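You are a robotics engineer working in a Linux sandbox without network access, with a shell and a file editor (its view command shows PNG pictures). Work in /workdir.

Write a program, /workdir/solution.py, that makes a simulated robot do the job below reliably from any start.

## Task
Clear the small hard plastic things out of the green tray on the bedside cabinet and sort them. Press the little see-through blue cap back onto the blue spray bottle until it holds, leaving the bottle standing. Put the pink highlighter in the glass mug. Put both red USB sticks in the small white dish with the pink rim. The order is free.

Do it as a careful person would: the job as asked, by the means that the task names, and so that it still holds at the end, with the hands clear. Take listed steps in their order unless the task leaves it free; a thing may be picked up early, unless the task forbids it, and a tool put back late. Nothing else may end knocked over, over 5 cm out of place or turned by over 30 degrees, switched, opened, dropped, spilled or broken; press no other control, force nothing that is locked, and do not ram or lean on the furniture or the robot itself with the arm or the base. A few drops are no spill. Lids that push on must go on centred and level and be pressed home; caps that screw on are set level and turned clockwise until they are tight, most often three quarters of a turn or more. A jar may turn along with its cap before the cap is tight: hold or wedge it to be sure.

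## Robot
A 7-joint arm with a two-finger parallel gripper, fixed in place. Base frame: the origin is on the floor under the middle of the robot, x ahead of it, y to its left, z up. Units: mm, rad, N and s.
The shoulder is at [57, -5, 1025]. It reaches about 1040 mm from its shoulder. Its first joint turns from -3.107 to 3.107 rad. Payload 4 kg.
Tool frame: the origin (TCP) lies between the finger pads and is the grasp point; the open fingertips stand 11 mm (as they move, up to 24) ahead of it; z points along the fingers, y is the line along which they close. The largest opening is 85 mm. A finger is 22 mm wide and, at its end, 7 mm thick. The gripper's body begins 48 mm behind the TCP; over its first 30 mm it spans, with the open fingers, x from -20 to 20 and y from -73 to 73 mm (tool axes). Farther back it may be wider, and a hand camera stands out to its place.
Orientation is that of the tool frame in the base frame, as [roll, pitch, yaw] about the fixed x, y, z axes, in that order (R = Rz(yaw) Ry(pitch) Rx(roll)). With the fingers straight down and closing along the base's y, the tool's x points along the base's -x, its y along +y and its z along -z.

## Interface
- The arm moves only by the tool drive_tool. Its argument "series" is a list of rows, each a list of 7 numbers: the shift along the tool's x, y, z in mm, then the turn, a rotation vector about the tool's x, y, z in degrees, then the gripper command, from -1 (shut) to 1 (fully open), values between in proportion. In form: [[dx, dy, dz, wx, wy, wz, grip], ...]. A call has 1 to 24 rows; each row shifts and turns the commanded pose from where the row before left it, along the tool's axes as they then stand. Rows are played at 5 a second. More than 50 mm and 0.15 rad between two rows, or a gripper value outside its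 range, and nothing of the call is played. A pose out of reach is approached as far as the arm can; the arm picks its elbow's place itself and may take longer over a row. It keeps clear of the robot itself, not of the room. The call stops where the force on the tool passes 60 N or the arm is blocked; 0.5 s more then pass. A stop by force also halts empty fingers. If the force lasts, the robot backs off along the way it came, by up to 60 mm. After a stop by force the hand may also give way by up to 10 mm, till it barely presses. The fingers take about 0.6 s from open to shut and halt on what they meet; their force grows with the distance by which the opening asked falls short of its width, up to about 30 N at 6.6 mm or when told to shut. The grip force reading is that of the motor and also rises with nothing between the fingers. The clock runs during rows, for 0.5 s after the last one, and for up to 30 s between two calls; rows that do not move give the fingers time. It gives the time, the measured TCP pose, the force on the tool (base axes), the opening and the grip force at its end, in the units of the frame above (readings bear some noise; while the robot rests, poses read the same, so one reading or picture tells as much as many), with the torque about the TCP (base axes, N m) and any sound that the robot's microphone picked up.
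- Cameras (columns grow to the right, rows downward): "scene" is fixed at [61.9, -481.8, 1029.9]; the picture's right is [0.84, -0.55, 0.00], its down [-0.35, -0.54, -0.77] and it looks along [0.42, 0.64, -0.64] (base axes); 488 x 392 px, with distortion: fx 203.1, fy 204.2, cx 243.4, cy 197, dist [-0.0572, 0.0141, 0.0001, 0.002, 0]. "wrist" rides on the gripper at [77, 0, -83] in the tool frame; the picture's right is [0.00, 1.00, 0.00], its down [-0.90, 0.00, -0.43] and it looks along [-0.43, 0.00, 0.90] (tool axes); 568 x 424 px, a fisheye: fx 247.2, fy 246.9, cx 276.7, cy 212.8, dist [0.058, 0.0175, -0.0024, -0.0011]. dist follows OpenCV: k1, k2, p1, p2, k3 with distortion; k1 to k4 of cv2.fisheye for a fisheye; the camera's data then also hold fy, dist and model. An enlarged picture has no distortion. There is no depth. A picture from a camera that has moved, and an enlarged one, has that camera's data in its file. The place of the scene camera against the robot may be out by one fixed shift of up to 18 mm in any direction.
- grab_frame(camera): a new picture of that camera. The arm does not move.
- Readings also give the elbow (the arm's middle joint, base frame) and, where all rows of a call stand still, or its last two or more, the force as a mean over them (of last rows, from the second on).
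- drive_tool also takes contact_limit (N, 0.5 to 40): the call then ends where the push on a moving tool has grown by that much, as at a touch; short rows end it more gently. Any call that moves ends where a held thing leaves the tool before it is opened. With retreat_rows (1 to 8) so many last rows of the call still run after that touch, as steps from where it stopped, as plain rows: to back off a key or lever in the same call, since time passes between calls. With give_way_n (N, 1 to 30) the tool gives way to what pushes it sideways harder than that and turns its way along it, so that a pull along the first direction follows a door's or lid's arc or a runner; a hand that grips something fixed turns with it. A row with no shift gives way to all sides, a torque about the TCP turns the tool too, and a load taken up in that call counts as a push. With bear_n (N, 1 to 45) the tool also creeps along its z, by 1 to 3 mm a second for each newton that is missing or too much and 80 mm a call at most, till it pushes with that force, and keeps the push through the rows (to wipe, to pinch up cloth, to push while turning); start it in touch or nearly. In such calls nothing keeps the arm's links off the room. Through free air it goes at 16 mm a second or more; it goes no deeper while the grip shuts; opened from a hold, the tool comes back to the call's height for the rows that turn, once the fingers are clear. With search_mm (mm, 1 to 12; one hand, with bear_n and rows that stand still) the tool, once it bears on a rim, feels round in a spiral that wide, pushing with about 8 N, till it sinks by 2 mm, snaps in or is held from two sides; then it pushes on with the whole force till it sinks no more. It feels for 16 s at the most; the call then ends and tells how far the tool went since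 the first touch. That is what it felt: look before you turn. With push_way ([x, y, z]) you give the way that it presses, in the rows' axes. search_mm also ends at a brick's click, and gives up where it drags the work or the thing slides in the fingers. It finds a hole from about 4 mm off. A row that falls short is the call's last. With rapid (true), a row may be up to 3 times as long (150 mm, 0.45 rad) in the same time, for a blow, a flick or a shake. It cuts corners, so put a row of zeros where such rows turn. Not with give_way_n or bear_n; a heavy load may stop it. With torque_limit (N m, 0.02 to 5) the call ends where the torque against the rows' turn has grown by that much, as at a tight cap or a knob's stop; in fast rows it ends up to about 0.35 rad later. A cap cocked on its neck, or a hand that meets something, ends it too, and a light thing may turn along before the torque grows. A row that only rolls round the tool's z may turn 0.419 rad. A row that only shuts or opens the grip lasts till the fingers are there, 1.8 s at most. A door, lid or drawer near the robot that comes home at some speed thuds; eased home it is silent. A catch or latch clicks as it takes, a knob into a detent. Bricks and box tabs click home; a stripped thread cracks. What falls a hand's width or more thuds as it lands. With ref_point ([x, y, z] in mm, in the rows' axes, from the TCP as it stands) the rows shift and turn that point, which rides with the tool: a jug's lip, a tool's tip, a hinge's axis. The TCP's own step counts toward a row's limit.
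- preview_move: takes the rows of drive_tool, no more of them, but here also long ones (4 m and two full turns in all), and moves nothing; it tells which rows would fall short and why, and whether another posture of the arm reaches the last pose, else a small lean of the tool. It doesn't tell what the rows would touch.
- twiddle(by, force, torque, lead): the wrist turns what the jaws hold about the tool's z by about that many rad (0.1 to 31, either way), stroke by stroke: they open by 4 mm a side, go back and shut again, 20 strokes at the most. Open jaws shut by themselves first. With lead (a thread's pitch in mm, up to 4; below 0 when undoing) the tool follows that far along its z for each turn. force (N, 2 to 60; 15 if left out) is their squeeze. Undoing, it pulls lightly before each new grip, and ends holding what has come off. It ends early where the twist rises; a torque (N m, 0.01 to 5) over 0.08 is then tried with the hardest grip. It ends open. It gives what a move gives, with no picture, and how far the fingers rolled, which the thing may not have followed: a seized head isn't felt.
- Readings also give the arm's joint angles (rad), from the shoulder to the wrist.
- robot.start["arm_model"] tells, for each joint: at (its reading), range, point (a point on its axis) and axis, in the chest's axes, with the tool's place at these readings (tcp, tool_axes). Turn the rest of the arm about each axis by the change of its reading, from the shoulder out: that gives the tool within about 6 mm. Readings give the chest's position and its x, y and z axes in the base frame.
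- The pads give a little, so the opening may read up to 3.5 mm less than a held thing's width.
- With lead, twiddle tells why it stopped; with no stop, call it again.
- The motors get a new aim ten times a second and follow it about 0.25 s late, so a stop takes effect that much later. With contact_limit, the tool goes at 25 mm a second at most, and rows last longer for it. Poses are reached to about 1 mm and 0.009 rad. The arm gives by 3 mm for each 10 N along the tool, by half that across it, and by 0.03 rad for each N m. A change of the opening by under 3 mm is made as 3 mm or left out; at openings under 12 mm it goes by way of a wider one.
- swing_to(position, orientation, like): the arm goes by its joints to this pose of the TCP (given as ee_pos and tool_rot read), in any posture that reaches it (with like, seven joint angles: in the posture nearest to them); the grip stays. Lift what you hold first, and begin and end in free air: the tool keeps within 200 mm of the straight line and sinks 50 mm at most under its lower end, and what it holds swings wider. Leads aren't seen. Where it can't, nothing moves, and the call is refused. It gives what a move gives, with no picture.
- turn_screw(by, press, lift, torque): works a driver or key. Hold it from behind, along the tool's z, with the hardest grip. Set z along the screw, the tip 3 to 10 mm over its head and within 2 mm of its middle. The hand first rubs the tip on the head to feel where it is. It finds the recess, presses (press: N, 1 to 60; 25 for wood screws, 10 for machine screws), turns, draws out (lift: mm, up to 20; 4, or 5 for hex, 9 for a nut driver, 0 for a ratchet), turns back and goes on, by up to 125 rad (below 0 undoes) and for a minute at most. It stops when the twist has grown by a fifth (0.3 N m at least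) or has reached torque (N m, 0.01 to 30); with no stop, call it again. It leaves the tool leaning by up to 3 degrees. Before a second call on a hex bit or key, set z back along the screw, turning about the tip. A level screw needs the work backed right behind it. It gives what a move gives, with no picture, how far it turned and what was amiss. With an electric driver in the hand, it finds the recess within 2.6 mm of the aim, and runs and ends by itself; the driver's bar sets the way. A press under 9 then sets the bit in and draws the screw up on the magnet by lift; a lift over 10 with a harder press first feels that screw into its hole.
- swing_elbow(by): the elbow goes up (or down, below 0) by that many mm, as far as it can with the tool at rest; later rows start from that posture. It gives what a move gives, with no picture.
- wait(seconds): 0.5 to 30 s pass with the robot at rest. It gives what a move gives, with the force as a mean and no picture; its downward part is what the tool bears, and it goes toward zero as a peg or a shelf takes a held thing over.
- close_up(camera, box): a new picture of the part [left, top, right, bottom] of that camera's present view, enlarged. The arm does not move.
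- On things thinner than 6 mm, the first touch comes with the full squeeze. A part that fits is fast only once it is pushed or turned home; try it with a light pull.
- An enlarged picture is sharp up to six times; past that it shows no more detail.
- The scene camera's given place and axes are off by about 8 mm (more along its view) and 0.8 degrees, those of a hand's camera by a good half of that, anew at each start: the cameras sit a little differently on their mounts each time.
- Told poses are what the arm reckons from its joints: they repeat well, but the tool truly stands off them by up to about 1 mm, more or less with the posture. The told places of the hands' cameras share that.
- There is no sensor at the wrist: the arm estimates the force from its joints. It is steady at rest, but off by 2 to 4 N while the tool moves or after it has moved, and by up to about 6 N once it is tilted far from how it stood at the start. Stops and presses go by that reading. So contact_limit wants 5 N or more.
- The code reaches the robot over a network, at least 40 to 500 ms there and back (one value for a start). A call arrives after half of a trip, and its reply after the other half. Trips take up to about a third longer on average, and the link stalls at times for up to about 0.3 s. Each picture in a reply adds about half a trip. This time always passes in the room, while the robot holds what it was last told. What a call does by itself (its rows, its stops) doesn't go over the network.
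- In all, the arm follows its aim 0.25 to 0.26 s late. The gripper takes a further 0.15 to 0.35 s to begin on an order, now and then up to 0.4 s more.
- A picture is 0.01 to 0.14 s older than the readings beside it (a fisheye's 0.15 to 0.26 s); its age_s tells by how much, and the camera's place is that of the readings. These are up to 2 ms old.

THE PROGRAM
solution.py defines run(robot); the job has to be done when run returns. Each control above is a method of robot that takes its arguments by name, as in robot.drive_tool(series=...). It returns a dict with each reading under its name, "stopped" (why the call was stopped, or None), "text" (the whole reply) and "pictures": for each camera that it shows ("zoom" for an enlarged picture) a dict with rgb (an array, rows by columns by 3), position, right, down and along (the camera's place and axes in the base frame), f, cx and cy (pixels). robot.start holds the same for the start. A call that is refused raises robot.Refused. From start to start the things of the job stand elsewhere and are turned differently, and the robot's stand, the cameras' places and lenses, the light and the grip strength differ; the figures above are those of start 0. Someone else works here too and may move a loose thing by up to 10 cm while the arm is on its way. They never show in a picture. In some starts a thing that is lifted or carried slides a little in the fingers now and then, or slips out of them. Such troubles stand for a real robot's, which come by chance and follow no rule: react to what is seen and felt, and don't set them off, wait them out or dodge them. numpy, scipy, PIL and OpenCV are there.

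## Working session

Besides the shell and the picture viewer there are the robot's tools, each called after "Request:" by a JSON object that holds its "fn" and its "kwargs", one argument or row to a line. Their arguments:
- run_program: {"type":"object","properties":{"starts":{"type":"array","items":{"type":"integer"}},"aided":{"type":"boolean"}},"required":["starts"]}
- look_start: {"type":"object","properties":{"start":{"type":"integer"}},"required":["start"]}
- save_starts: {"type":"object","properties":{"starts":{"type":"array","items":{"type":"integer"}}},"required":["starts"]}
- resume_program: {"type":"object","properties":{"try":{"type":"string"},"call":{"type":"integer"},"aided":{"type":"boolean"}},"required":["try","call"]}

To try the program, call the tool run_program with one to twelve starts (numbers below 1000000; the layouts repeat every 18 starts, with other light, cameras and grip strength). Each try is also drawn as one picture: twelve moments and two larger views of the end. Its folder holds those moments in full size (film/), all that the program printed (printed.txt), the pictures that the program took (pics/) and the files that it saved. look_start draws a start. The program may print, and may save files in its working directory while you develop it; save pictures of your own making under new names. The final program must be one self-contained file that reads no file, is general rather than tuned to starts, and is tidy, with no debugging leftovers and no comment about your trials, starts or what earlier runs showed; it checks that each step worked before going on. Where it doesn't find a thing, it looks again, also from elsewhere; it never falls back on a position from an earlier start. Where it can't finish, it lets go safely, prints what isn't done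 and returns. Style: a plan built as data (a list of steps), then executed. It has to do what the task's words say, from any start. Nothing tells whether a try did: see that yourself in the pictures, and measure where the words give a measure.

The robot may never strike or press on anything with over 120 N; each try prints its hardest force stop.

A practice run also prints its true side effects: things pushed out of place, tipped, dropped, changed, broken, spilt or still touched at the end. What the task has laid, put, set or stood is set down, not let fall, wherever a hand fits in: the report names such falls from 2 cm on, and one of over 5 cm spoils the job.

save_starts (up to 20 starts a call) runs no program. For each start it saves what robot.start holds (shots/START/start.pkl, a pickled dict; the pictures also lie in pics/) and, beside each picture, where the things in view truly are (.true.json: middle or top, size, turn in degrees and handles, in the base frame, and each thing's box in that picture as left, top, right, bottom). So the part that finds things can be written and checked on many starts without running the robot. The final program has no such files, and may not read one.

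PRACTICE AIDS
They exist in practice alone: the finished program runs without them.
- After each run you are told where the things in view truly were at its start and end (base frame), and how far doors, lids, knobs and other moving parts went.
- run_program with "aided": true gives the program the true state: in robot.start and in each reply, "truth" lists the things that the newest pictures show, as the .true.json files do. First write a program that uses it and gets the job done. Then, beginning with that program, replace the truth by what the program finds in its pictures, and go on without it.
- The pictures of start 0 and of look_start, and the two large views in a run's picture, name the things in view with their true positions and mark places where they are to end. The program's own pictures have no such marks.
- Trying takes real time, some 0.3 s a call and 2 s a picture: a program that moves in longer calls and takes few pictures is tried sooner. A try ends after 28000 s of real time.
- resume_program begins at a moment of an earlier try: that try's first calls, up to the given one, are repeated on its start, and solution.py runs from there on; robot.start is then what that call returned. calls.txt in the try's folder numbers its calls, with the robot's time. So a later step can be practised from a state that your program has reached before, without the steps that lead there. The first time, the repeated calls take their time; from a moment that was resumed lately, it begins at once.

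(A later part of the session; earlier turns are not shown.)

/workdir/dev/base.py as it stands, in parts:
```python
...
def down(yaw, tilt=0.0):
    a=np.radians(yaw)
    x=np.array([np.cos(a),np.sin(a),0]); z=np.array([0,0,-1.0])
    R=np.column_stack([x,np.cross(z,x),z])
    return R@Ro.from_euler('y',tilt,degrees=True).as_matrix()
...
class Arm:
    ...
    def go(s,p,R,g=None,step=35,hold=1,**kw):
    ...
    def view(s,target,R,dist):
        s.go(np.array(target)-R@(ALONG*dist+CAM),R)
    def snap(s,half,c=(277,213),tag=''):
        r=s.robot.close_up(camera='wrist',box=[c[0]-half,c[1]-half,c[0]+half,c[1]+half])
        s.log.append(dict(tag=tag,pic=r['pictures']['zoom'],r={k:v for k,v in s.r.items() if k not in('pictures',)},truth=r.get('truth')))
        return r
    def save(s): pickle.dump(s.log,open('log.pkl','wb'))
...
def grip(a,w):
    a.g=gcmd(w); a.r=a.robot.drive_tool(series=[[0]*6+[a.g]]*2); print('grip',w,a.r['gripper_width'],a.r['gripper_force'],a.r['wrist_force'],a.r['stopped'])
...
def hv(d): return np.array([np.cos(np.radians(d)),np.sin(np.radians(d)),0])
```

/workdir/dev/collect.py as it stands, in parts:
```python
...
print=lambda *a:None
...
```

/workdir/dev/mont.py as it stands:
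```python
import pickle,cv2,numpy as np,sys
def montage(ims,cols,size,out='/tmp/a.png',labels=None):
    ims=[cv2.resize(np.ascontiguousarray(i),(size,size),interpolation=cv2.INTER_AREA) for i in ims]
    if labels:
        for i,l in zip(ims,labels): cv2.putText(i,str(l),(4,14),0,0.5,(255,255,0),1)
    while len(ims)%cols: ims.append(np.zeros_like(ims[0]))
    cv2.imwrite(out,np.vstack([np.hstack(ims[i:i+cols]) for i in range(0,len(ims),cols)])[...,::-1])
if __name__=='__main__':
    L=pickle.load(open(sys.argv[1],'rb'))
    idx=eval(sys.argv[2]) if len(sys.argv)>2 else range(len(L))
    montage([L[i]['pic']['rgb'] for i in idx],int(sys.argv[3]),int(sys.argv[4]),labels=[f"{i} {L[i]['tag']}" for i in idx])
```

```bash
cd /workdir; cat > dev/util.py <<'EOF'
import pickle,glob,numpy as np,cv2,sys,os
sys.path.insert(0,'/workdir/dev')
from mont import montage
from scipy.spatial.transform import Rotation as Ro
np.set_printoptions(precision=2,suppress=True,linewidth=200)
def logs(*pats):
    out={}
    for pat in pats:
        for d in sorted(glob.glob(f'/workdir/runs/{pat}')):
            if os.path.exists(d+'/log.pkl'): out[d.split('/')[-1]]=pickle.load(open(d+'/log.pkl','rb'))
    return out
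def tagged(L,tag): return [l for l in L if l['tag']==tag]
EOF
python3 - <<'EOF'
import sys; sys.path.insert(0,'dev')
from util import *
A=logs('009_*','010_*')
ims=[]
for k in ('009_start0','010_start2','010_start4'):
    for l in tagged(A[k],'fing'): ims.append((255*(l['pic']['rgb']/255.)**0.7).astype(np.uint8))
montage(ims[0::2]+ims[1::2],3,568)
EOF
```

```text
(no output)
```

View /tmp/a.png

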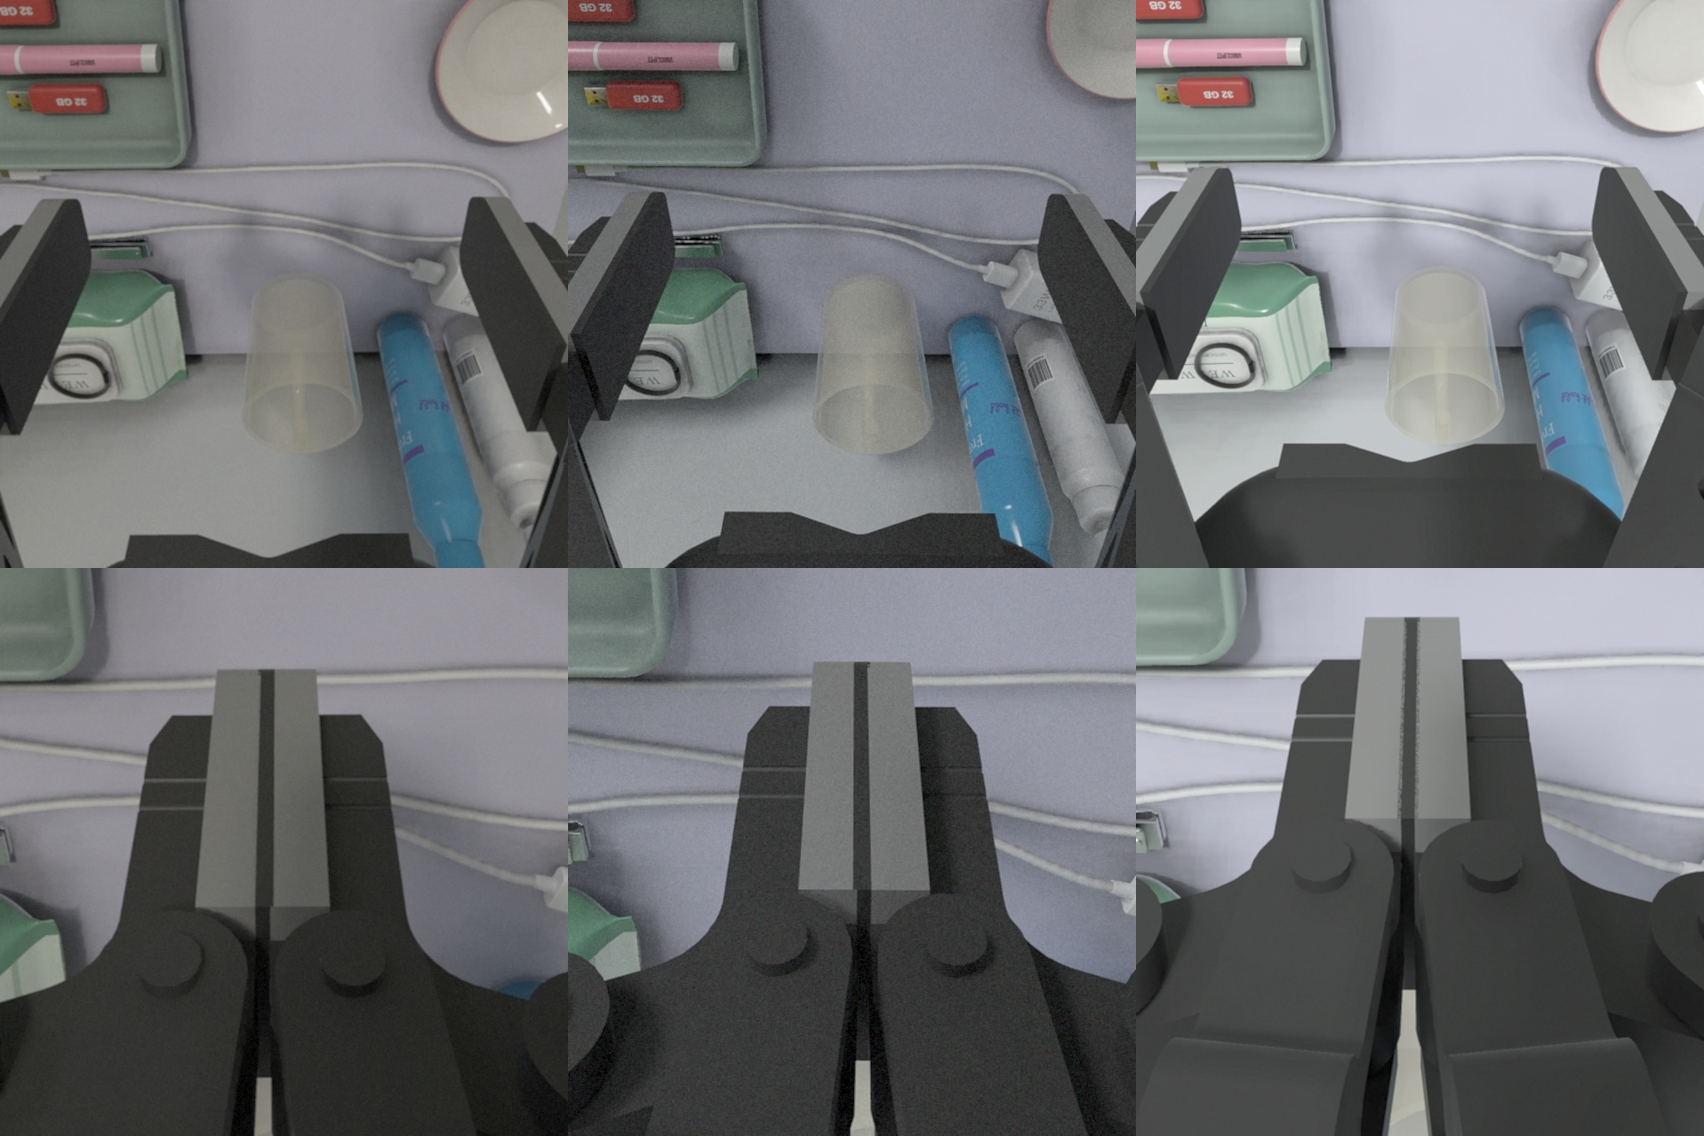

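```bash
cd /workdir; python3 - <<'EOF'
import sys; sys.path.insert(0,'dev')
from util import *
A=logs('009_*','010_*')
def tool(l):
    r=l['r']; return np.array(r['ee_pos']),Ro.from_euler('xyz',r['tool_rot']).as_matrix()
def bp(l,uv,ax,val):
    p=l['pic']; t,R=tool(l); C=R.T@(p['position']-t); M=R.T@np.column_stack([p['right'],p['down'],p['along']])
    d=M@np.array([(uv[0]-p['cx'])/p['f'],(uv[1]-p['cy'])/p['f'],1]); return C+d*(val-C[ax])/d[ax]
for l in tagged(A['010_start2'],'fing'):
    p=l['pic']; t,R=tool(l); print(R.T@p['along'],R.T@(p['position']-t),p['f'],p['cx'],p['cy'],l['r']['gripper_width'])
o,c=tagged(A['010_start2'],'fing')
for uv in [(62,192),(88,192),(3,335),(34,350),(484,193),(507,193),(536,348)]: print('open x=11',uv,bp(o,uv,0,11))
for uv in [(105,258),(43,418),(470,255),(528,420)]: print('open x=-11',uv,bp(o,uv,0,-11))
for uv in [(156,511),(222,512),(292,533),(360,513),(428,513),(150,555),(432,555)]: print('palm z=-48',uv,bp(o,uv,2,-48))
for uv in [(246,93),(343,93),(231,321),(361,321),(286,200),(302,200)]: print('closed x=11',uv,bp(c,uv,0,11))
for uv in [(200,139),(180,167),(156,335),(387,139),(408,167),(440,340)]: print('closed x=7',uv,bp(c,uv,0,7))
EOF
```

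```text
[-0.43 -0.    0.9 ] [ 77.12   0.49 -83.75] 504.3 283.0 77.3 85.0
[-0.43  0.    0.9 ] [ 77.19   0.25 -83.55] 1035.9 282.5 -72.4 0.0
open x=11 (62, 192) [ 11.   -44.99  -0.3 ]
open x=11 (88, 192) [ 11.   -39.64  -0.29]
open x=11 (3, 335) [ 11.   -40.59 -33.29]
open x=11 (34, 350) [ 11.   -34.97 -35.68]
open x=11 (484, 193) [11.   41.83 -0.43]
open x=11 (507, 193) [11.   46.56 -0.42]
open x=11 (536, 348) [ 11.    36.79 -35.25]
open x=-11 (105, 258) [-11.   -40.68   3.5 ]
open x=-11 (43, 418) [-11.   -39.72 -32.08]
open x=-11 (470, 255) [-11.    44.17   4.59]
open x=-11 (528, 420) [-11.    41.57 -32.29]
palm z=-48 (156, 511) [ -4.14 -16.39 -48.  ]
palm z=-48 (222, 512) [ -4.37  -7.59 -48.  ]
palm z=-48 (292, 533) [ -9.81   1.81 -48.  ]
palm z=-48 (360, 513) [ -4.57  10.86 -48.  ]
palm z=-48 (428, 513) [ -4.54  19.96 -48.  ]
palm z=-48 (150, 555) [-16.04 -18.53 -48.  ]
palm z=-48 (432, 555) [-15.91  21.95 -48.  ]
closed x=11 (246, 93) [11.   -3.66 12.32]
closed x=11 (343, 93) [11.    7.11 12.33]
closed x=11 (231, 321) [ 11.    -3.88 -20.4 ]
closed x=11 (361, 321) [ 11.     6.85 -20.4 ]
closed x=11 (286, 200) [11.    0.72 -5.46]
closed x=11 (302, 200) [11.    2.24 -5.45]
closed x=7 (200, 139) [ 7.   -8.69  9.3 ]
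closed x=7 (180, 167) [  7.   -10.46   4.49]
closed x=7 (156, 335) [  7.   -10.53 -18.14]
closed x=7 (387, 139) [ 7.   11.9   9.32]
closed x=7 (408, 167) [ 7.   13.69  4.5 ]
closed x=7 (440, 340) [  7.    13.88 -18.68]
```

```bash
cd /workdir; cat > dev/collect2.py <<'EOF'
import builtins
P=builtins.print
print=lambda *a:None
def run(robot):
    a=Arm(robot)
    T={t['name']:t for t in robot.start['truth']}
    pen=np.array(T['highlighter']['centre']); bot=np.array(T['blue spray bottle']['centre'])
    a.r=robot.swing_to(position=[450,0,780],orientation=list(Ro.from_matrix(down(215)).as_euler('xyz')),like=[0,0.6,0,1.9,0,0.7,-2.55])
    c=pen+15*hv(315)
    for yaw,tilt,d,dx,dy in [(200,-15,230,30,0),(225,-35,230,40,30),(225,10,300,40,-50),(260,0,200,30,-20),(290,-25,260,50,40),(315,30,220,20,30),(315,0,310,70,0),(350,10,200,30,-10),(380,-15,240,40,0),(270,20,250,0,0)]:
        R=down(yaw,tilt); a.view(c-R@np.array([0.9,0,0.43])*dx*1.0+R[:,1]*dy,R,d); a.snap(110,(277,190),tag='cal')
    a.go(pen+[-60,90,200],down(225,20))
    for w in (85,60,40,24,0):
        grip(a,w); a.snap(125,(277,298),'fing%d'%w)
    grip(a,85)
    top=np.array([bot[0],bot[1],640])
    a.go(top-130*hv(45)+110*Z,down(225,-20))
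    for yaw,tilt,d,h in [(225,-55,200,45),(255,-40,200,45),(225,-45,330,90)]:
        a.view(top-(70*Z if h>50 else 0),down(yaw,tilt),d); a.snap(h,tag='bot')
    a.save()
EOF
cat dev/base.py dev/collect2.py > solution.py
```

```text
(no output)
```

Request:
{"fn": "run_program", "kwargs": {
  "starts": [2,4,5,7,8,10,12,17],
  "aided": true
}}

```text
start 2: the program ran to its end; ended at 55 s after 40 calls; force stops 0; side effects: none; picture: runs/011_start2/film.png
truly, at the start (base frame, mm): blue spray bottle middle [674.0, 245.0, 555.0], turned 55.0 degrees; highlighter middle [661.0, -95.0, 484.0], turned -45.0 degrees; glass mug middle [727.0, 176.0, 516.0], turned 45.0 degrees; usb stick middle [658.0, -134.0, 480.0], turned -45.0 degrees; trinket dish middle [432.0, 86.0, 484.0], turned -50.0 degrees; usb stick middle [685.0, -79.0, 480.0], turned -45.0 degrees; spray cap middle [718.0, -152.0, 489.0], turned -45.0 degrees; small tray middle [679.0, -113.0, 484.0], turned -45.0 degrees
truly, at the end (base frame, mm): blue spray bottle middle [674.0, 245.0, 555.0], turned 55.0 degrees; highlighter middle [661.0, -95.0, 484.0], turned -45.0 degrees; glass mug middle [727.0, 176.0, 516.0], turned 45.0 degrees; usb stick middle [658.0, -134.0, 480.0], turned -45.0 degrees; trinket dish middle [432.0, 86.0, 484.0], turned -50.0 degrees; usb stick middle [685.0, -79.0, 480.0], turned -45.0 degrees; blue spray button middle [674.0, 245.0, 650.0], slid to -0.0 (shut 0.0, open 5.0); lotion pump middle [638.0, 286.0, 613.0], slid to -0.0 (shut 0.0, open 6.0); bedside wide usb plug middle [612.0, 198.0, 486.0], turned -155.0 degrees; bedside charger middle [593.0, 239.0, 485.0], turned -155.0 degrees; lotion pump bottle middle [638.0, 285.0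, 537.0], turned -115.0 degrees; bedside charging cable middle [682.0, 55.0, 474.0]; clipper lever middle [772.0, 16.0, 480.0], turned to -0.0 degrees (shut 0.0, open 40.0); nail clipper middle [772.0, 16.0, 476.0], turned -42.0 degrees; hair tie middle [822.0, 53.0, 532.0]; small tray middle [679.0, -113.0, 484.0], turned -45.0 degrees
truly, parts that move: blue spray button slides from 0 (shut) to 5 (open) mm: -0 at the start, -0 to -0 on the way, -0 at the end; lotion pump slides from 0 (shut) to 6 (open) mm: -0 at the start, -0 to -0 on the way, -0 at the end; clipper lever turns from 0 (shut) to 40 (open) degrees: -0 at the start, -0 to -0 on the way, -0 at the end; wipes lid turns from 0 (shut) to 150 (open) degrees: -0 at the start, -0 to -0 on the way, -0 at the end; upper inner bedside drawer slides from 0 (shut) to 226 (open) mm: 0 at the start, 0 to 0 on the way, 0 at the end

start 4: the program ran to its end; ended at 77 s after 40 calls; force stops 0; side effects: none; picture: runs/011_start4/film.png
truly, at the start (base frame, mm): blue spray bottle middle [639.0, 280.0, 555.0], turned 55.0 degrees; highlighter middle [626.0, -60.0, 484.0], turned -45.0 degrees; glass mug middle [692.0, 211.0, 516.0], turned 45.0 degrees; usb stick middle [622.0, -99.0, 480.0], turned -45.0 degrees; trinket dish middle [421.0, 141.0, 484.0], turned 148.0 degrees; usb stick middle [649.0, -44.0, 480.0], turned -45.0 degrees; lotion pump middle [602.0, 321.0, 613.0], slid to -0.0 (shut 0.0, open 6.0); bedside wide usb plug middle [577.0, 233.0, 486.0], turned -155.0 degrees; bedside charger middle [558.0, 274.0, 485.0], turned -155.0 degrees; lotion pump bottle middle [603.0, 321.0, 537.0], turned -115.0 degrees; bedside charging cable middle [647.0, 90.0, 474.0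]
truly, at the end (base frame, mm): blue spray bottle middle [639.0, 280.0, 555.0], turned 55.0 degrees; highlighter middle [626.0, -60.0, 484.0], turned -45.0 degrees; glass mug middle [692.0, 211.0, 516.0], turned 45.0 degrees; usb stick middle [622.0, -99.0, 480.0], turned -45.0 degrees; trinket dish middle [421.0, 141.0, 484.0], turned 148.0 degrees; usb stick middle [649.0, -44.0, 480.0], turned -45.0 degrees; blue spray button middle [639.0, 280.0, 650.0], slid to -0.0 (shut 0.0, open 5.0); lotion pump middle [602.0, 321.0, 613.0], slid to -0.0 (shut 0.0, open 6.0); bedside wide usb plug middle [577.0, 233.0, 486.0], turned -155.0 degrees; bedside charger middle [558.0, 274.0, 485.0], turned -155.0 degrees; lotion pump bottle middle [603.0, 321.0, 537.0], turned -115.0 degrees; bedside charging cable middle [647.0, 90.0, 474.0]; clipper lever middle [736.0, 52.0, 480.0], turned to -0.0 degrees (shut 0.0, open 40.0); nail clipper middle [737.0, 51.0, 476.0], turned -42.0 degrees; hair tie middle [786.0, 89.0, 532.0]; small tray middle [643.0, -78.0, 484.0], turned -45.0 degrees
truly, parts that move: lotion pump slides from 0 (shut) to 6 (open) mm: -0 at the start, -0 to -0 on the way, -0 at the end; clipper lever turns from 0 (shut) to 40 (open) degrees: -0 at the start, -0 to -0 on the way, -0 at the end; wipes lid turns from 0 (shut) to 150 (open) degrees: -0 at the start, -0 to -0 on the way, -0 at the end; upper inner bedside drawer slides from 0 (shut) to 226 (open) mm: 0 at the start, 0 to 0 on the way, 0 at the end; blue spray button slides from 0 (shut) to 5 (open) mm: -0 at the start, -0 to -0 on the way, -0 at the end

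start 5: the program ran to its end; ended at 79 s after 40 calls; force stops 0; side effects: none; picture: runs/011_start5/film.png
truly, at the start (base frame, mm): blue spray bottle middle [639.0, 210.0, 555.0], turned 55.0 degrees; highlighter middle [626.0, -131.0, 484.0], turned -45.0 degrees; glass mug middle [692.0, 141.0, 516.0], turned 45.0 degrees; usb stick middle [622.0, -169.0, 480.0], turned -45.0 degrees; trinket dish middle [448.0, 24.0, 484.0], turned -94.0 degrees; usb stick middle [649.0, -114.0, 480.0], turned -45.0 degrees; blue spray button middle [639.0, 210.0, 650.0], slid to -0.0 (shut 0.0, open 5.0); lotion pump middle [602.0, 250.0, 613.0], slid to -0.0 (shut 0.0, open 6.0); bedside socket switch middle [444.0, 422.0, 1046.0], turned to 5.0 degrees (shut -5.0, open 5.0); lotion pump bottle middle [603.0, 250.0, 537.0], turned -115.0 degrees; bedside wide usb plug middle [577.0, 162.0, 486.0], turned -155.0 degrees; bedside charger middle [558.0, 203.0, 485.0], turned -155.0 degrees; bedside charging cable middle [647.0, 19.0, 474.0]
truly, at the end (base frame, mm): blue spray bottle middle [639.0, 210.0, 555.0], turned 55.0 degrees; highlighter middle [626.0, -131.0, 484.0], turned -45.0 degrees; glass mug middle [692.0, 141.0, 516.0], turned 45.0 degrees; usb stick middle [622.0, -169.0, 480.0], turned -45.0 degrees; trinket dish middle [448.0, 24.0, 484.0], turned -94.0 degrees; usb stick middle [649.0, -114.0, 480.0], turned -45.0 degrees; blue spray button middle [639.0, 210.0, 650.0], slid to -0.0 (shut 0.0, open 5.0); lotion pump middle [602.0, 250.0, 613.0], slid to -0.0 (shut 0.0, open 6.0); bedside wide usb plug middle [577.0, 162.0, 486.0], turned -155.0 degrees; bedside charger middle [558.0, 203.0, 485.0], turned -155.0 degrees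; lotion pump bottle middle [603.0, 250.0, 537.0], turned -115.0 degrees; bedside charging cable middle [647.0, 19.0, 474.0]; clipper lever middle [736.0, -19.0, 480.0], turned to -0.0 degrees (shut 0.0, open 40.0); nail clipper middle [737.0, -20.0, 476.0], turned -42.0 degrees; hair tie middle [786.0, 18.0, 532.0]; small tray middle [644.0, -148.0, 484.0], turned -45.0 degrees
truly, parts that move: blue spray button slides from 0 (shut) to 5 (open) mm: -0 at the start, -0 to -0 on the way, -0 at the end; lotion pump slides from 0 (shut) to 6 (open) mm: -0 at the start, -0 to -0 on the way, -0 at the end; bedside socket switch turns from -5 (shut) to 5 (open) degrees: 5 at the start, 5 to 5 on the way, 5 at the end; clipper lever turns from 0 (shut) to 40 (open) degrees: -0 at the start, -0 to -0 on the way, -0 at the end; wipes lid turns from 0 (shut) to 150 (open) degrees: -0 at the start, -0 to -0 on the way, -0 at the end; upper inner bedside drawer slides from 0 (shut) to 226 (open) mm: 0 at the start, 0 to 0 on the way, 0 at the end

start 7: the program ran to its end; ended at 54 s after 40 calls; force stops 0; side effects: none; picture: runs/011_start7/film.png
truly, at the start (base frame, mm): blue spray bottle middle [675.0, 245.0, 555.0], turned 55.0 degrees; highlighter middle [661.0, -95.0, 484.0], turned -45.0 degrees; glass mug middle [727.0, 176.0, 516.0], turned 45.0 degrees; usb stick middle [658.0, -134.0, 480.0], turned -45.0 degrees; trinket dish middle [489.0, 76.0, 484.0], turned 111.0 degrees; usb stick middle [684.0, -79.0, 480.0], turned -45.0 degrees; small tray middle [679.0, -113.0, 484.0], turned -45.0 degrees; spray cap middle [718.0, -152.0, 489.0], turned -45.0 degrees; bedside phone plug middle [751.0, -62.0, 475.0], turned 45.0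 degrees; bedside charging cable middle [682.0, 55.0, 474.0]; hair tie middle [822.0, 53.0, 532.0]; blue spray button middle [675.0, 245.0, 650.0], slid to -0.0 (shut 0.0, open 5.0); clipper lever middle [772.0, 16.0, 480.0], turned to -0.0 degrees (shut 0.0, open 40.0); nail clipper middle [772.0, 16.0, 476.0], turned -42.0 degrees; wipes lid middle [843.0, 34.0, 528.0], turned to -0.0 degrees (shut 0.0, open 150.0); wet wipes pack middle [844.0, 35.0, 499.0], turned -43.0 degrees
truly, at the end (base frame, mm): blue spray bottle middle [675.0, 245.0, 555.0], turned 55.0 degrees; highlighter middle [661.0, -95.0, 484.0], turned -45.0 degrees; glass mug middle [727.0, 176.0, 516.0], turned 45.0 degrees; usb stick middle [658.0, -134.0, 480.0], turned -45.0 degrees; trinket dish middle [489.0, 76.0, 484.0], turned 111.0 degrees; usb stick middle [684.0, -79.0, 480.0], turned -45.0 degrees; blue spray button middle [675.0, 245.0, 650.0], slid to -0.0 (shut 0.0, open 5.0); lotion pump middle [638.0, 285.0, 613.0], slid to -0.0 (shut 0.0, open 6.0); bedside wide usb plug middle [612.0, 197.0, 486.0], turned -155.0 degrees; bedside charger middle [593.0, 239.0, 485.0], turned -155.0 degrees; lotion pump bottle middle [639.0, 285.0, 537.0], turned -115.0 degrees; bedside charging cable middle [682.0, 55.0, 474.0]; clipper lever middle [772.0, 16.0, 480.0], turned to -0.0 degrees (shut 0.0, open 40.0); nail clipper middle [772.0, 16.0, 476.0], turned -42.0 degrees; hair tie middle [822.0, 53.0, 532.0]; small tray middle [679.0, -113.0, 484.0], turned -45.0 degrees
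truly, parts that move: blue spray button slides from 0 (shut) to 5 (open) mm: -0 at the start, -0 to -0 on the way, -0 at the end; clipper lever turns from 0 (shut) to 40 (open) degrees: -0 at the start, -0 to -0 on the way, -0 at the end; wipes lid turns from 0 (shut) to 150 (open) degrees: -0 at the start, -0 to -0 on the way, -0 at the end; lotion pump slides from 0 (shut) to 6 (open) mm: -0 at the start, -0 to -0 on the way, -0 at the end; upper inner bedside drawer slides from 0 (shut) to 226 (open) mm: 0 at the start, 0 to 0 on the way, 0 at the end

start 8: the program ran to its end; ended at 59 s after 40 calls; force stops 0; side effects: none; picture: runs/011_start8/film.png
truly, at the start (base frame, mm): blue spray bottle middle [639.0, 209.0, 555.0], turned 55.0 degrees; highlighter middle [626.0, -131.0, 484.0], turned -45.0 degrees; glass mug middle [692.0, 140.0, 516.0], turned 45.0 degrees; usb stick middle [622.0, -170.0, 480.0], turned -45.0 degrees; trinket dish middle [437.0, 59.0, 484.0], turned -9.0 degrees; usb stick middle [649.0, -115.0, 480.0], turned -45.0 degrees; lotion pump middle [602.0, 250.0, 613.0], slid to -0.0 (shut 0.0, open 6.0); lotion pump bottle middle [603.0, 250.0, 537.0], turned -115.0 degrees; bedside charger middle [558.0, 203.0, 485.0], turned -155.0 degrees; bedside wide usb plug middle [577.0, 162.0, 486.0], turned -155.0 degrees
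truly, at the end (base frame, mm): blue spray bottle middle [639.0, 209.0, 555.0], turned 55.0 degrees; highlighter middle [626.0, -131.0, 484.0], turned -45.0 degrees; glass mug middle [692.0, 140.0, 516.0], turned 45.0 degrees; usb stick middle [622.0, -170.0, 480.0], turned -45.0 degrees; trinket dish middle [437.0, 59.0, 484.0], turned -9.0 degrees; usb stick middle [649.0, -115.0, 480.0], turned -45.0 degrees; blue spray button middle [639.0, 209.0, 650.0], slid to -0.0 (shut 0.0, open 5.0); lotion pump middle [602.0, 250.0, 613.0], slid to -0.0 (shut 0.0, open 6.0); bedside wide usb plug middle [577.0, 162.0, 486.0], turned -155.0 degrees; bedside charger middle [558.0, 203.0, 485.0], turned -155.0 degrees; lotion pump bottle middle [603.0, 250.0, 537.0], turned -115.0 degrees; bedside charging cable middle [647.0, 19.0, 474.0]; clipper lever middle [736.0, -19.0, 480.0], turned to -0.0 degrees (shut 0.0, open 40.0); nail clipper middle [737.0, -20.0, 476.0], turned -42.0 degrees; hair tie middle [786.0, 18.0, 532.0]; small tray middle [643.0, -148.0, 484.0], turned -45.0 degrees
truly, parts that move: lotion pump slides from 0 (shut) to 6 (open) mm: -0 at the start, -0 to -0 on the way, -0 at the end; clipper lever turns from 0 (shut) to 40 (open) degrees: -0 at the start, -0 to -0 on the way, -0 at the end; wipes lid turns from 0 (shut) to 150 (open) degrees: -0 at the start, -0 to -0 on the way, -0 at the end; upper inner bedside drawer slides from 0 (shut) to 226 (open) mm: 0 at the start, 0 to 0 on the way, 0 at the end; blue spray button slides from 0 (shut) to 5 (open) mm: -0 at the start, -0 to -0 on the way, -0 at the end

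start 10: the program ran to its end; ended at 50 s after 40 calls; force stops 0; side effects: none; picture: runs/011_start10/film.png
truly, at the start (base frame, mm): blue spray bottle middle [639.0, 210.0, 555.0], turned 55.0 degrees; highlighter middle [626.0, -131.0, 484.0], turned -45.0 degrees; glass mug middle [685.0, 120.0, 516.0], turned 135.0 degrees; usb stick middle [622.0, -169.0, 480.0], turned -45.0 degrees; trinket dish middle [465.0, 14.0, 484.0], turned 32.0 degrees; usb stick middle [649.0, -114.0, 480.0], turned -45.0 degrees; small tray middle [644.0, -148.0, 484.0], turned -45.0 degrees; spray cap middle [682.0, -187.0, 489.0], turned -45.0 degrees
truly, at the end (base frame, mm): blue spray bottle middle [639.0, 210.0, 555.0], turned 55.0 degrees; highlighter middle [626.0, -131.0, 484.0], turned -45.0 degrees; glass mug middle [685.0, 120.0, 516.0], turned 135.0 degrees; usb stick middle [622.0, -169.0, 480.0], turned -45.0 degrees; trinket dish middle [465.0, 14.0, 484.0], turned 32.0 degrees; usb stick middle [649.0, -114.0, 480.0], turned -45.0 degrees; blue spray button middle [639.0, 210.0, 650.0], slid to -0.0 (shut 0.0, open 5.0); lotion pump middle [602.0, 250.0, 613.0], slid to -0.0 (shut 0.0, open 6.0); bedside wide usb plug middle [577.0, 162.0, 486.0], turned -155.0 degrees; bedside charger middle [558.0, 203.0, 485.0], turned -155.0 degrees; lotion pump bottle middle [603.0, 250.0, 537.0], turned -115.0 degrees; bedside charging cable middle [647.0, 19.0, 474.0]; clipper lever middle [736.0, -19.0, 480.0], turned to -0.0 degrees (shut 0.0, open 40.0); nail clipper middle [737.0, -20.0, 476.0], turned -42.0 degrees; hair tie middle [786.0, 18.0, 532.0]; small tray middle [644.0, -148.0, 484.0], turned -45.0 degrees
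truly, parts that move: blue spray button slides from 0 (shut) to 5 (open) mm: -0 at the start, -0 to -0 on the way, -0 at the end; lotion pump slides from 0 (shut) to 6 (open) mm: -0 at the start, -0 to -0 on the way, -0 at the end; wipes lid turns from 0 (shut) to 150 (open) degrees: -0 at the start, -0 to -0 on the way, -0 at the end; upper inner bedside drawer slides from 0 (shut) to 226 (open) mm: 0 at the start, 0 to 0 on the way, 0 at the end; clipper lever turns from 0 (shut) to 40 (open) degrees: -0 at the start, -0 to -0 on the way, -0 at the end

start 12: the program ran to its end; ended at 60 s after 40 calls; force stops 0; side effects: none; picture: runs/011_start12/film.png
truly, at the start (base frame, mm): blue spray bottle middle [639.0, 280.0, 555.0], turned 55.0 degrees; highlighter middle [626.0, -60.0, 484.0], turned -45.0 degrees; glass mug middle [692.0, 211.0, 516.0], turned 45.0 degrees; usb stick middle [622.0, -99.0, 480.0], turned -45.0 degrees; trinket dish middle [463.0, 98.0, 484.0], turned -55.0 degrees; usb stick middle [649.0, -44.0, 480.0], turned -45.0 degrees; blue spray button middle [639.0, 280.0, 650.0], slid to -0.0 (shut 0.0, open 5.0); lotion pump middle [602.0, 321.0, 613.0], slid to -0.0 (shut 0.0, open 6.0); bedside socket switch middle [444.0, 493.0, 1046.0], turned to 5.0 degrees (shut -5.0, open 5.0); lotion pump bottle middle [603.0, 321.0, 537.0], turned -115.0 degrees; bedside charger middle [558.0, 274.0, 485.0], turned -155.0 degrees; bedside wide usb plug middle [577.0, 233.0, 486.0], turned -155.0 degrees
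truly, at the end (base frame, mm): blue spray bottle middle [639.0, 280.0, 555.0], turned 55.0 degrees; highlighter middle [626.0, -60.0, 484.0], turned -45.0 degrees; glass mug middle [692.0, 211.0, 516.0], turned 45.0 degrees; usb stick middle [622.0, -99.0, 480.0], turned -45.0 degrees; trinket dish middle [463.0, 98.0, 484.0], turned -55.0 degrees; usb stick middle [649.0, -44.0, 480.0], turned -45.0 degrees; blue spray button middle [639.0, 280.0, 650.0], slid to -0.0 (shut 0.0, open 5.0); lotion pump middle [602.0, 321.0, 613.0], slid to -0.0 (shut 0.0, open 6.0); bedside wide usb plug middle [577.0, 233.0, 486.0], turned -155.0 degrees; bedside charger middle [558.0, 274.0, 485.0], turned -155.0 degrees; lotion pump bottle middle [603.0, 321.0, 537.0], turned -115.0 degrees; bedside charging cable middle [647.0, 90.0, 474.0]; clipper lever middle [736.0, 52.0, 480.0], turned to -0.0 degrees (shut 0.0, open 40.0); nail clipper middle [737.0, 51.0, 476.0], turned -42.0 degrees; hair tie middle [786.0, 89.0, 532.0]; small tray middle [643.0, -78.0, 484.0], turned -45.0 degrees
truly, parts that move: blue spray button slides from 0 (shut) to 5 (open) mm: -0 at the start, -0 to -0 on the way, -0 at the end; lotion pump slides from 0 (shut) to 6 (open) mm: -0 at the start, -0 to -0 on the way, -0 at the end; bedside socket switch turns from -5 (shut) to 5 (open) degrees: 5 at the start, 5 to 5 on the way, 5 at the end; clipper lever turns from 0 (shut) to 40 (open) degrees: -0 at the start, -0 to -0 on the way, -0 at the end; wipes lid turns from 0 (shut) to 150 (open) degrees: -0 at the start, -0 to -0 on the way, -0 at the end; upper inner bedside drawer slides from 0 (shut) to 226 (open) mm: 0 at the start, 0 to 0 on the way, 0 at the end

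start 17: the program ran to its end; ended at 76 s after 40 calls; force stops 0; side effects: none; picture: runs/011_start17/film.png
truly, at the start (base frame, mm): blue spray bottle middle [674.0, 245.0, 555.0], turned 55.0 degrees; highlighter middle [661.0, -95.0, 484.0], turned -45.0 degrees; glass mug middle [735.0, 168.0, 516.0], turned -44.0 degrees; usb stick middle [658.0, -134.0, 480.0], turned -45.0 degrees; trinket dish middle [472.0, 94.0, 484.0], turned -7.0 degrees; usb stick middle [685.0, -79.0, 480.0], turned -45.0 degrees; blue spray button middle [674.0, 245.0, 650.0], slid to -0.0 (shut 0.0, open 5.0); lotion pump middle [638.0, 286.0, 613.0], slid to -0.0 (shut 0.0, open 6.0); lotion pump bottle middle [638.0, 285.0, 537.0], turned -115.0 degrees; bedside charger middle [593.0, 239.0, 485.0], turned -155.0 degrees; bedside wide usb plug middle [612.0, 198.0, 486.0], turned -155.0 degrees; bedside socket switch middle [479.0, 458.0, 1046.0], turned to 5.0 degrees (shut -5.0, open 5.0); bedside charging cable middle [682.0, 55.0, 474.0]
truly, at the end (base frame, mm): blue spray bottle middle [674.0, 245.0, 555.0], turned 55.0 degrees; highlighter middle [661.0, -95.0, 484.0], turned -45.0 degrees; glass mug middle [735.0, 168.0, 516.0], turned -44.0 degrees; usb stick middle [658.0, -134.0, 480.0], turned -45.0 degrees; trinket dish middle [472.0, 94.0, 484.0], turned -7.0 degrees; usb stick middle [685.0, -79.0, 480.0], turned -45.0 degrees; blue spray button middle [674.0, 245.0, 650.0], slid to -0.0 (shut 0.0, open 5.0); lotion pump middle [638.0, 286.0, 613.0], slid to -0.0 (shut 0.0, open 6.0); bedside wide usb plug middle [612.0, 198.0, 486.0], turned -155.0 degrees; bedside charger middle [593.0, 239.0, 485.0], turned -155.0 degrees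; lotion pump bottle middle [638.0, 285.0, 537.0], turned -115.0 degrees; bedside charging cable middle [682.0, 55.0, 474.0]; clipper lever middle [772.0, 16.0, 480.0], turned to -0.0 degrees (shut 0.0, open 40.0); nail clipper middle [772.0, 16.0, 476.0], turned -42.0 degrees; hair tie middle [822.0, 53.0, 532.0]; small tray middle [679.0, -113.0, 484.0], turned -45.0 degrees
truly, parts that move: blue spray button slides from 0 (shut) to 5 (open) mm: -0 at the start, -0 to -0 on the way, -0 at the end; lotion pump slides from 0 (shut) to 6 (open) mm: -0 at the start, -0 to -0 on the way, -0 at the end; bedside socket switch turns from -5 (shut) to 5 (open) degrees: 5 at the start, 5 to 5 on the way, 5 at the end; wipes lid turns from 0 (shut) to 150 (open) degrees: -0 at the start, -0 to -0 on the way, -0 at the end; upper inner bedside drawer slides from 0 (shut) to 226 (open) mm: 0 at the start, 0 to 0 on the way, 0 at the end; clipper lever turns from 0 (shut) to 40 (open) degrees: -0 at the start, -0 to -0 on the way, -0 at the end
```

```bash
cd /workdir; ls; ls dev runs; cat dev/base.py; cat dev/collect2.py; cat dev/mont.py dev/util.py
```

```text
dev
pics
runs
shots
solution.py
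start0
dev:
ba.py
base.py
collect.py
collect2.py
mont.py
rep.sh
show.py
util.py

runs:
002_start7
003_start7
004_start7
005_start7
006_start7
007_start7
008_start0
008_start4
008_start7
009_start0
009_start8
010_start1
010_start10
010_start11
010_start12
010_start17
010_start2
010_start3
010_start4
010_start5
010_start6
010_start7
010_start9
011_start10
011_start12
011_start17
011_start2
011_start4
011_start5
011_start7
011_start8
import numpy as np, pickle, time, cv2
from scipy.spatial.transform import Rotation as Ro
np.set_printoptions(precision=2,suppress=True,linewidth=200)
def down(yaw, tilt=0.0):
    a=np.radians(yaw)
    x=np.array([np.cos(a),np.sin(a),0]); z=np.array([0,0,-1.0])
    R=np.column_stack([x,np.cross(z,x),z])
    return R@Ro.from_euler('y',tilt,degrees=True).as_matrix()
CAM=np.array([76.9,0,-83.4]); ALONG=np.array([-0.43,0,0.903])
class Arm:
    def __init__(s,robot):
        s.robot=robot; s.r=robot.start; s.g=1.0; s.log=[]
    def pose(s):
        return np.array(s.r['ee_pos']),Ro.from_euler('xyz',s.r['tool_rot']).as_matrix()
    def go(s,p,R,g=None,step=35,hold=1,**kw):
        if g is not None: s.g=g
        p=np.array(p,float); p0,R0=s.pose()
        w=Ro.from_matrix(R0.T@R).as_rotvec()
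        n=int(max(1,np.ceil(np.linalg.norm(p-p0)/step),np.ceil(np.linalg.norm(w)/0.12)))
        rows=[]
        for i in range(n):
            Ri=R0@Ro.from_rotvec(w*i/n).as_matrix()
            rows.append(list(Ri.T@(p-p0)/n)+list(np.degrees(w/n))+[s.g])
        rows+=[[0]*6+[s.g]]*hold
        for k in range(0,len(rows),24):
            s.r=s.robot.drive_tool(series=rows[k:k+24],**kw)
        for k in range(4):
            if s.r['stopped'] or 'contact_limit' in kw or np.linalg.norm(s.pose()[0]-p)<2.2: break
            s.r=s.robot.drive_tool(series=[[0]*6+[s.g]]*3)
        p1,R1=s.pose()
        print('go',p,'err',(p1-p),np.degrees(Ro.from_matrix(R.T@R1).as_rotvec()),s.r['stopped'],s.r['clock'],np.array(s.r['joint angles']),s.r['wrist_force'],s.r['gripper_width'])
    def unwind(s):
        d=-1.6-s.r['joint angles'][6]
        n=int(np.ceil(abs(d)/0.35))
        s.r=s.robot.drive_tool(series=[[0,0,0,0,0,np.degrees(d/n),1]]*n+[[0]*6+[1]])
        print('unwind',s.r['joint angles'],s.r['tool_rot'])
    def view(s,target,R,dist):
        s.go(np.array(target)-R@(ALONG*dist+CAM),R)
    def snap(s,half,c=(277,213),tag=''):
        r=s.robot.close_up(camera='wrist',box=[c[0]-half,c[1]-half,c[0]+half,c[1]+half])
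        s.log.append(dict(tag=tag,pic=r['pictures']['zoom'],r={k:v for k,v in s.r.items() if k not in('pictures',)},truth=r.get('truth')))
        return r
    def save(s): pickle.dump(s.log,open('log.pkl','wb'))
def gcmd(w): return float(np.clip(w/42.5-1,-1,1))
def grip(a,w):
    a.g=gcmd(w); a.r=a.robot.drive_tool(series=[[0]*6+[a.g]]*2); print('grip',w,a.r['gripper_width'],a.r['gripper_force'],a.r['wrist_force'],a.r['stopped'])
Z=np.array([0,0,1.0])
def hv(d): return np.array([np.cos(np.radians(d)),np.sin(np.radians(d)),0])
import builtins
P=builtins.print
print=lambda *a:None
def run(robot):
    a=Arm(robot)
    T={t['name']:t for t in robot.start['truth']}
    pen=np.array(T['highlighter']['centre']); bot=np.array(T['blue spray bottle']['centre'])
    a.r=robot.swing_to(position=[450,0,780],orientation=list(Ro.from_matrix(down(215)).as_euler('xyz')),like=[0,0.6,0,1.9,0,0.7,-2.55])
    c=pen+15*hv(315)
    for yaw,tilt,d,dx,dy in [(200,-15,230,30,0),(225,-35,230,40,30),(225,10,300,40,-50),(260,0,200,30,-20),(290,-25,260,50,40),(315,30,220,20,30),(315,0,310,70,0),(350,10,200,30,-10),(380,-15,240,40,0),(270,20,250,0,0)]:
        R=down(yaw,tilt); a.view(c-R@np.array([0.9,0,0.43])*dx*1.0+R[:,1]*dy,R,d); a.snap(110,(277,190),tag='cal')
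    a.go(pen+[-60,90,200],down(225,20))
    for w in (85,60,40,24,0):
        grip(a,w); a.snap(125,(277,298),'fing%d'%w)
    grip(a,85)
    top=np.array([bot[0],bot[1],640])
    a.go(top-130*hv(45)+110*Z,down(225,-20))
    for yaw,tilt,d,h in [(225,-55,200,45),(255,-40,200,45),(225,-45,330,90)]:
        a.view(top-(70*Z if h>50 else 0),down(yaw,tilt),d); a.snap(h,tag='bot')
    a.save()
import pickle,cv2,numpy as np,sys
def montage(ims,cols,size,out='/tmp/a.png',labels=None):
    ims=[cv2.resize(np.ascontiguousarray(i),(size,size),interpolation=cv2.INTER_AREA) for i in ims]
    if labels:
        for i,l in zip(ims,labels): cv2.putText(i,str(l),(4,14),0,0.5,(255,255,0),1)
    while len(ims)%cols: ims.append(np.zeros_like(ims[0]))
    cv2.imwrite(out,np.vstack([np.hstack(ims[i:i+cols]) for i in range(0,len(ims),cols)])[...,::-1])
if __name__=='__main__':
    L=pickle.load(open(sys.argv[1],'rb'))
    idx=eval(sys.argv[2]) if len(sys.argv)>2 else range(len(L))
    montage([L[i]['pic']['rgb'] for i in idx],int(sys.argv[3]),int(sys.argv[4]),labels=[f"{i} {L[i]['tag']}" for i in idx])
import pickle,glob,numpy as np,cv2,sys,os
sys.path.insert(0,'/workdir/dev')
from mont import montage
from scipy.spatial.transform import Rotation as Ro
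np.set_printoptions(precision=2,suppress=True,linewidth=200)
def logs(*pats):
    out={}
    for pat in pats:
        for d in sorted(glob.glob(f'/workdir/runs/{pat}')):
            if os.path.exists(d+'/log.pkl'): out[d.split('/')[-1]]=pickle.load(open(d+'/log.pkl','rb'))
    return out
def tagged(L,tag): return [l for l in L if l['tag']==tag]
```

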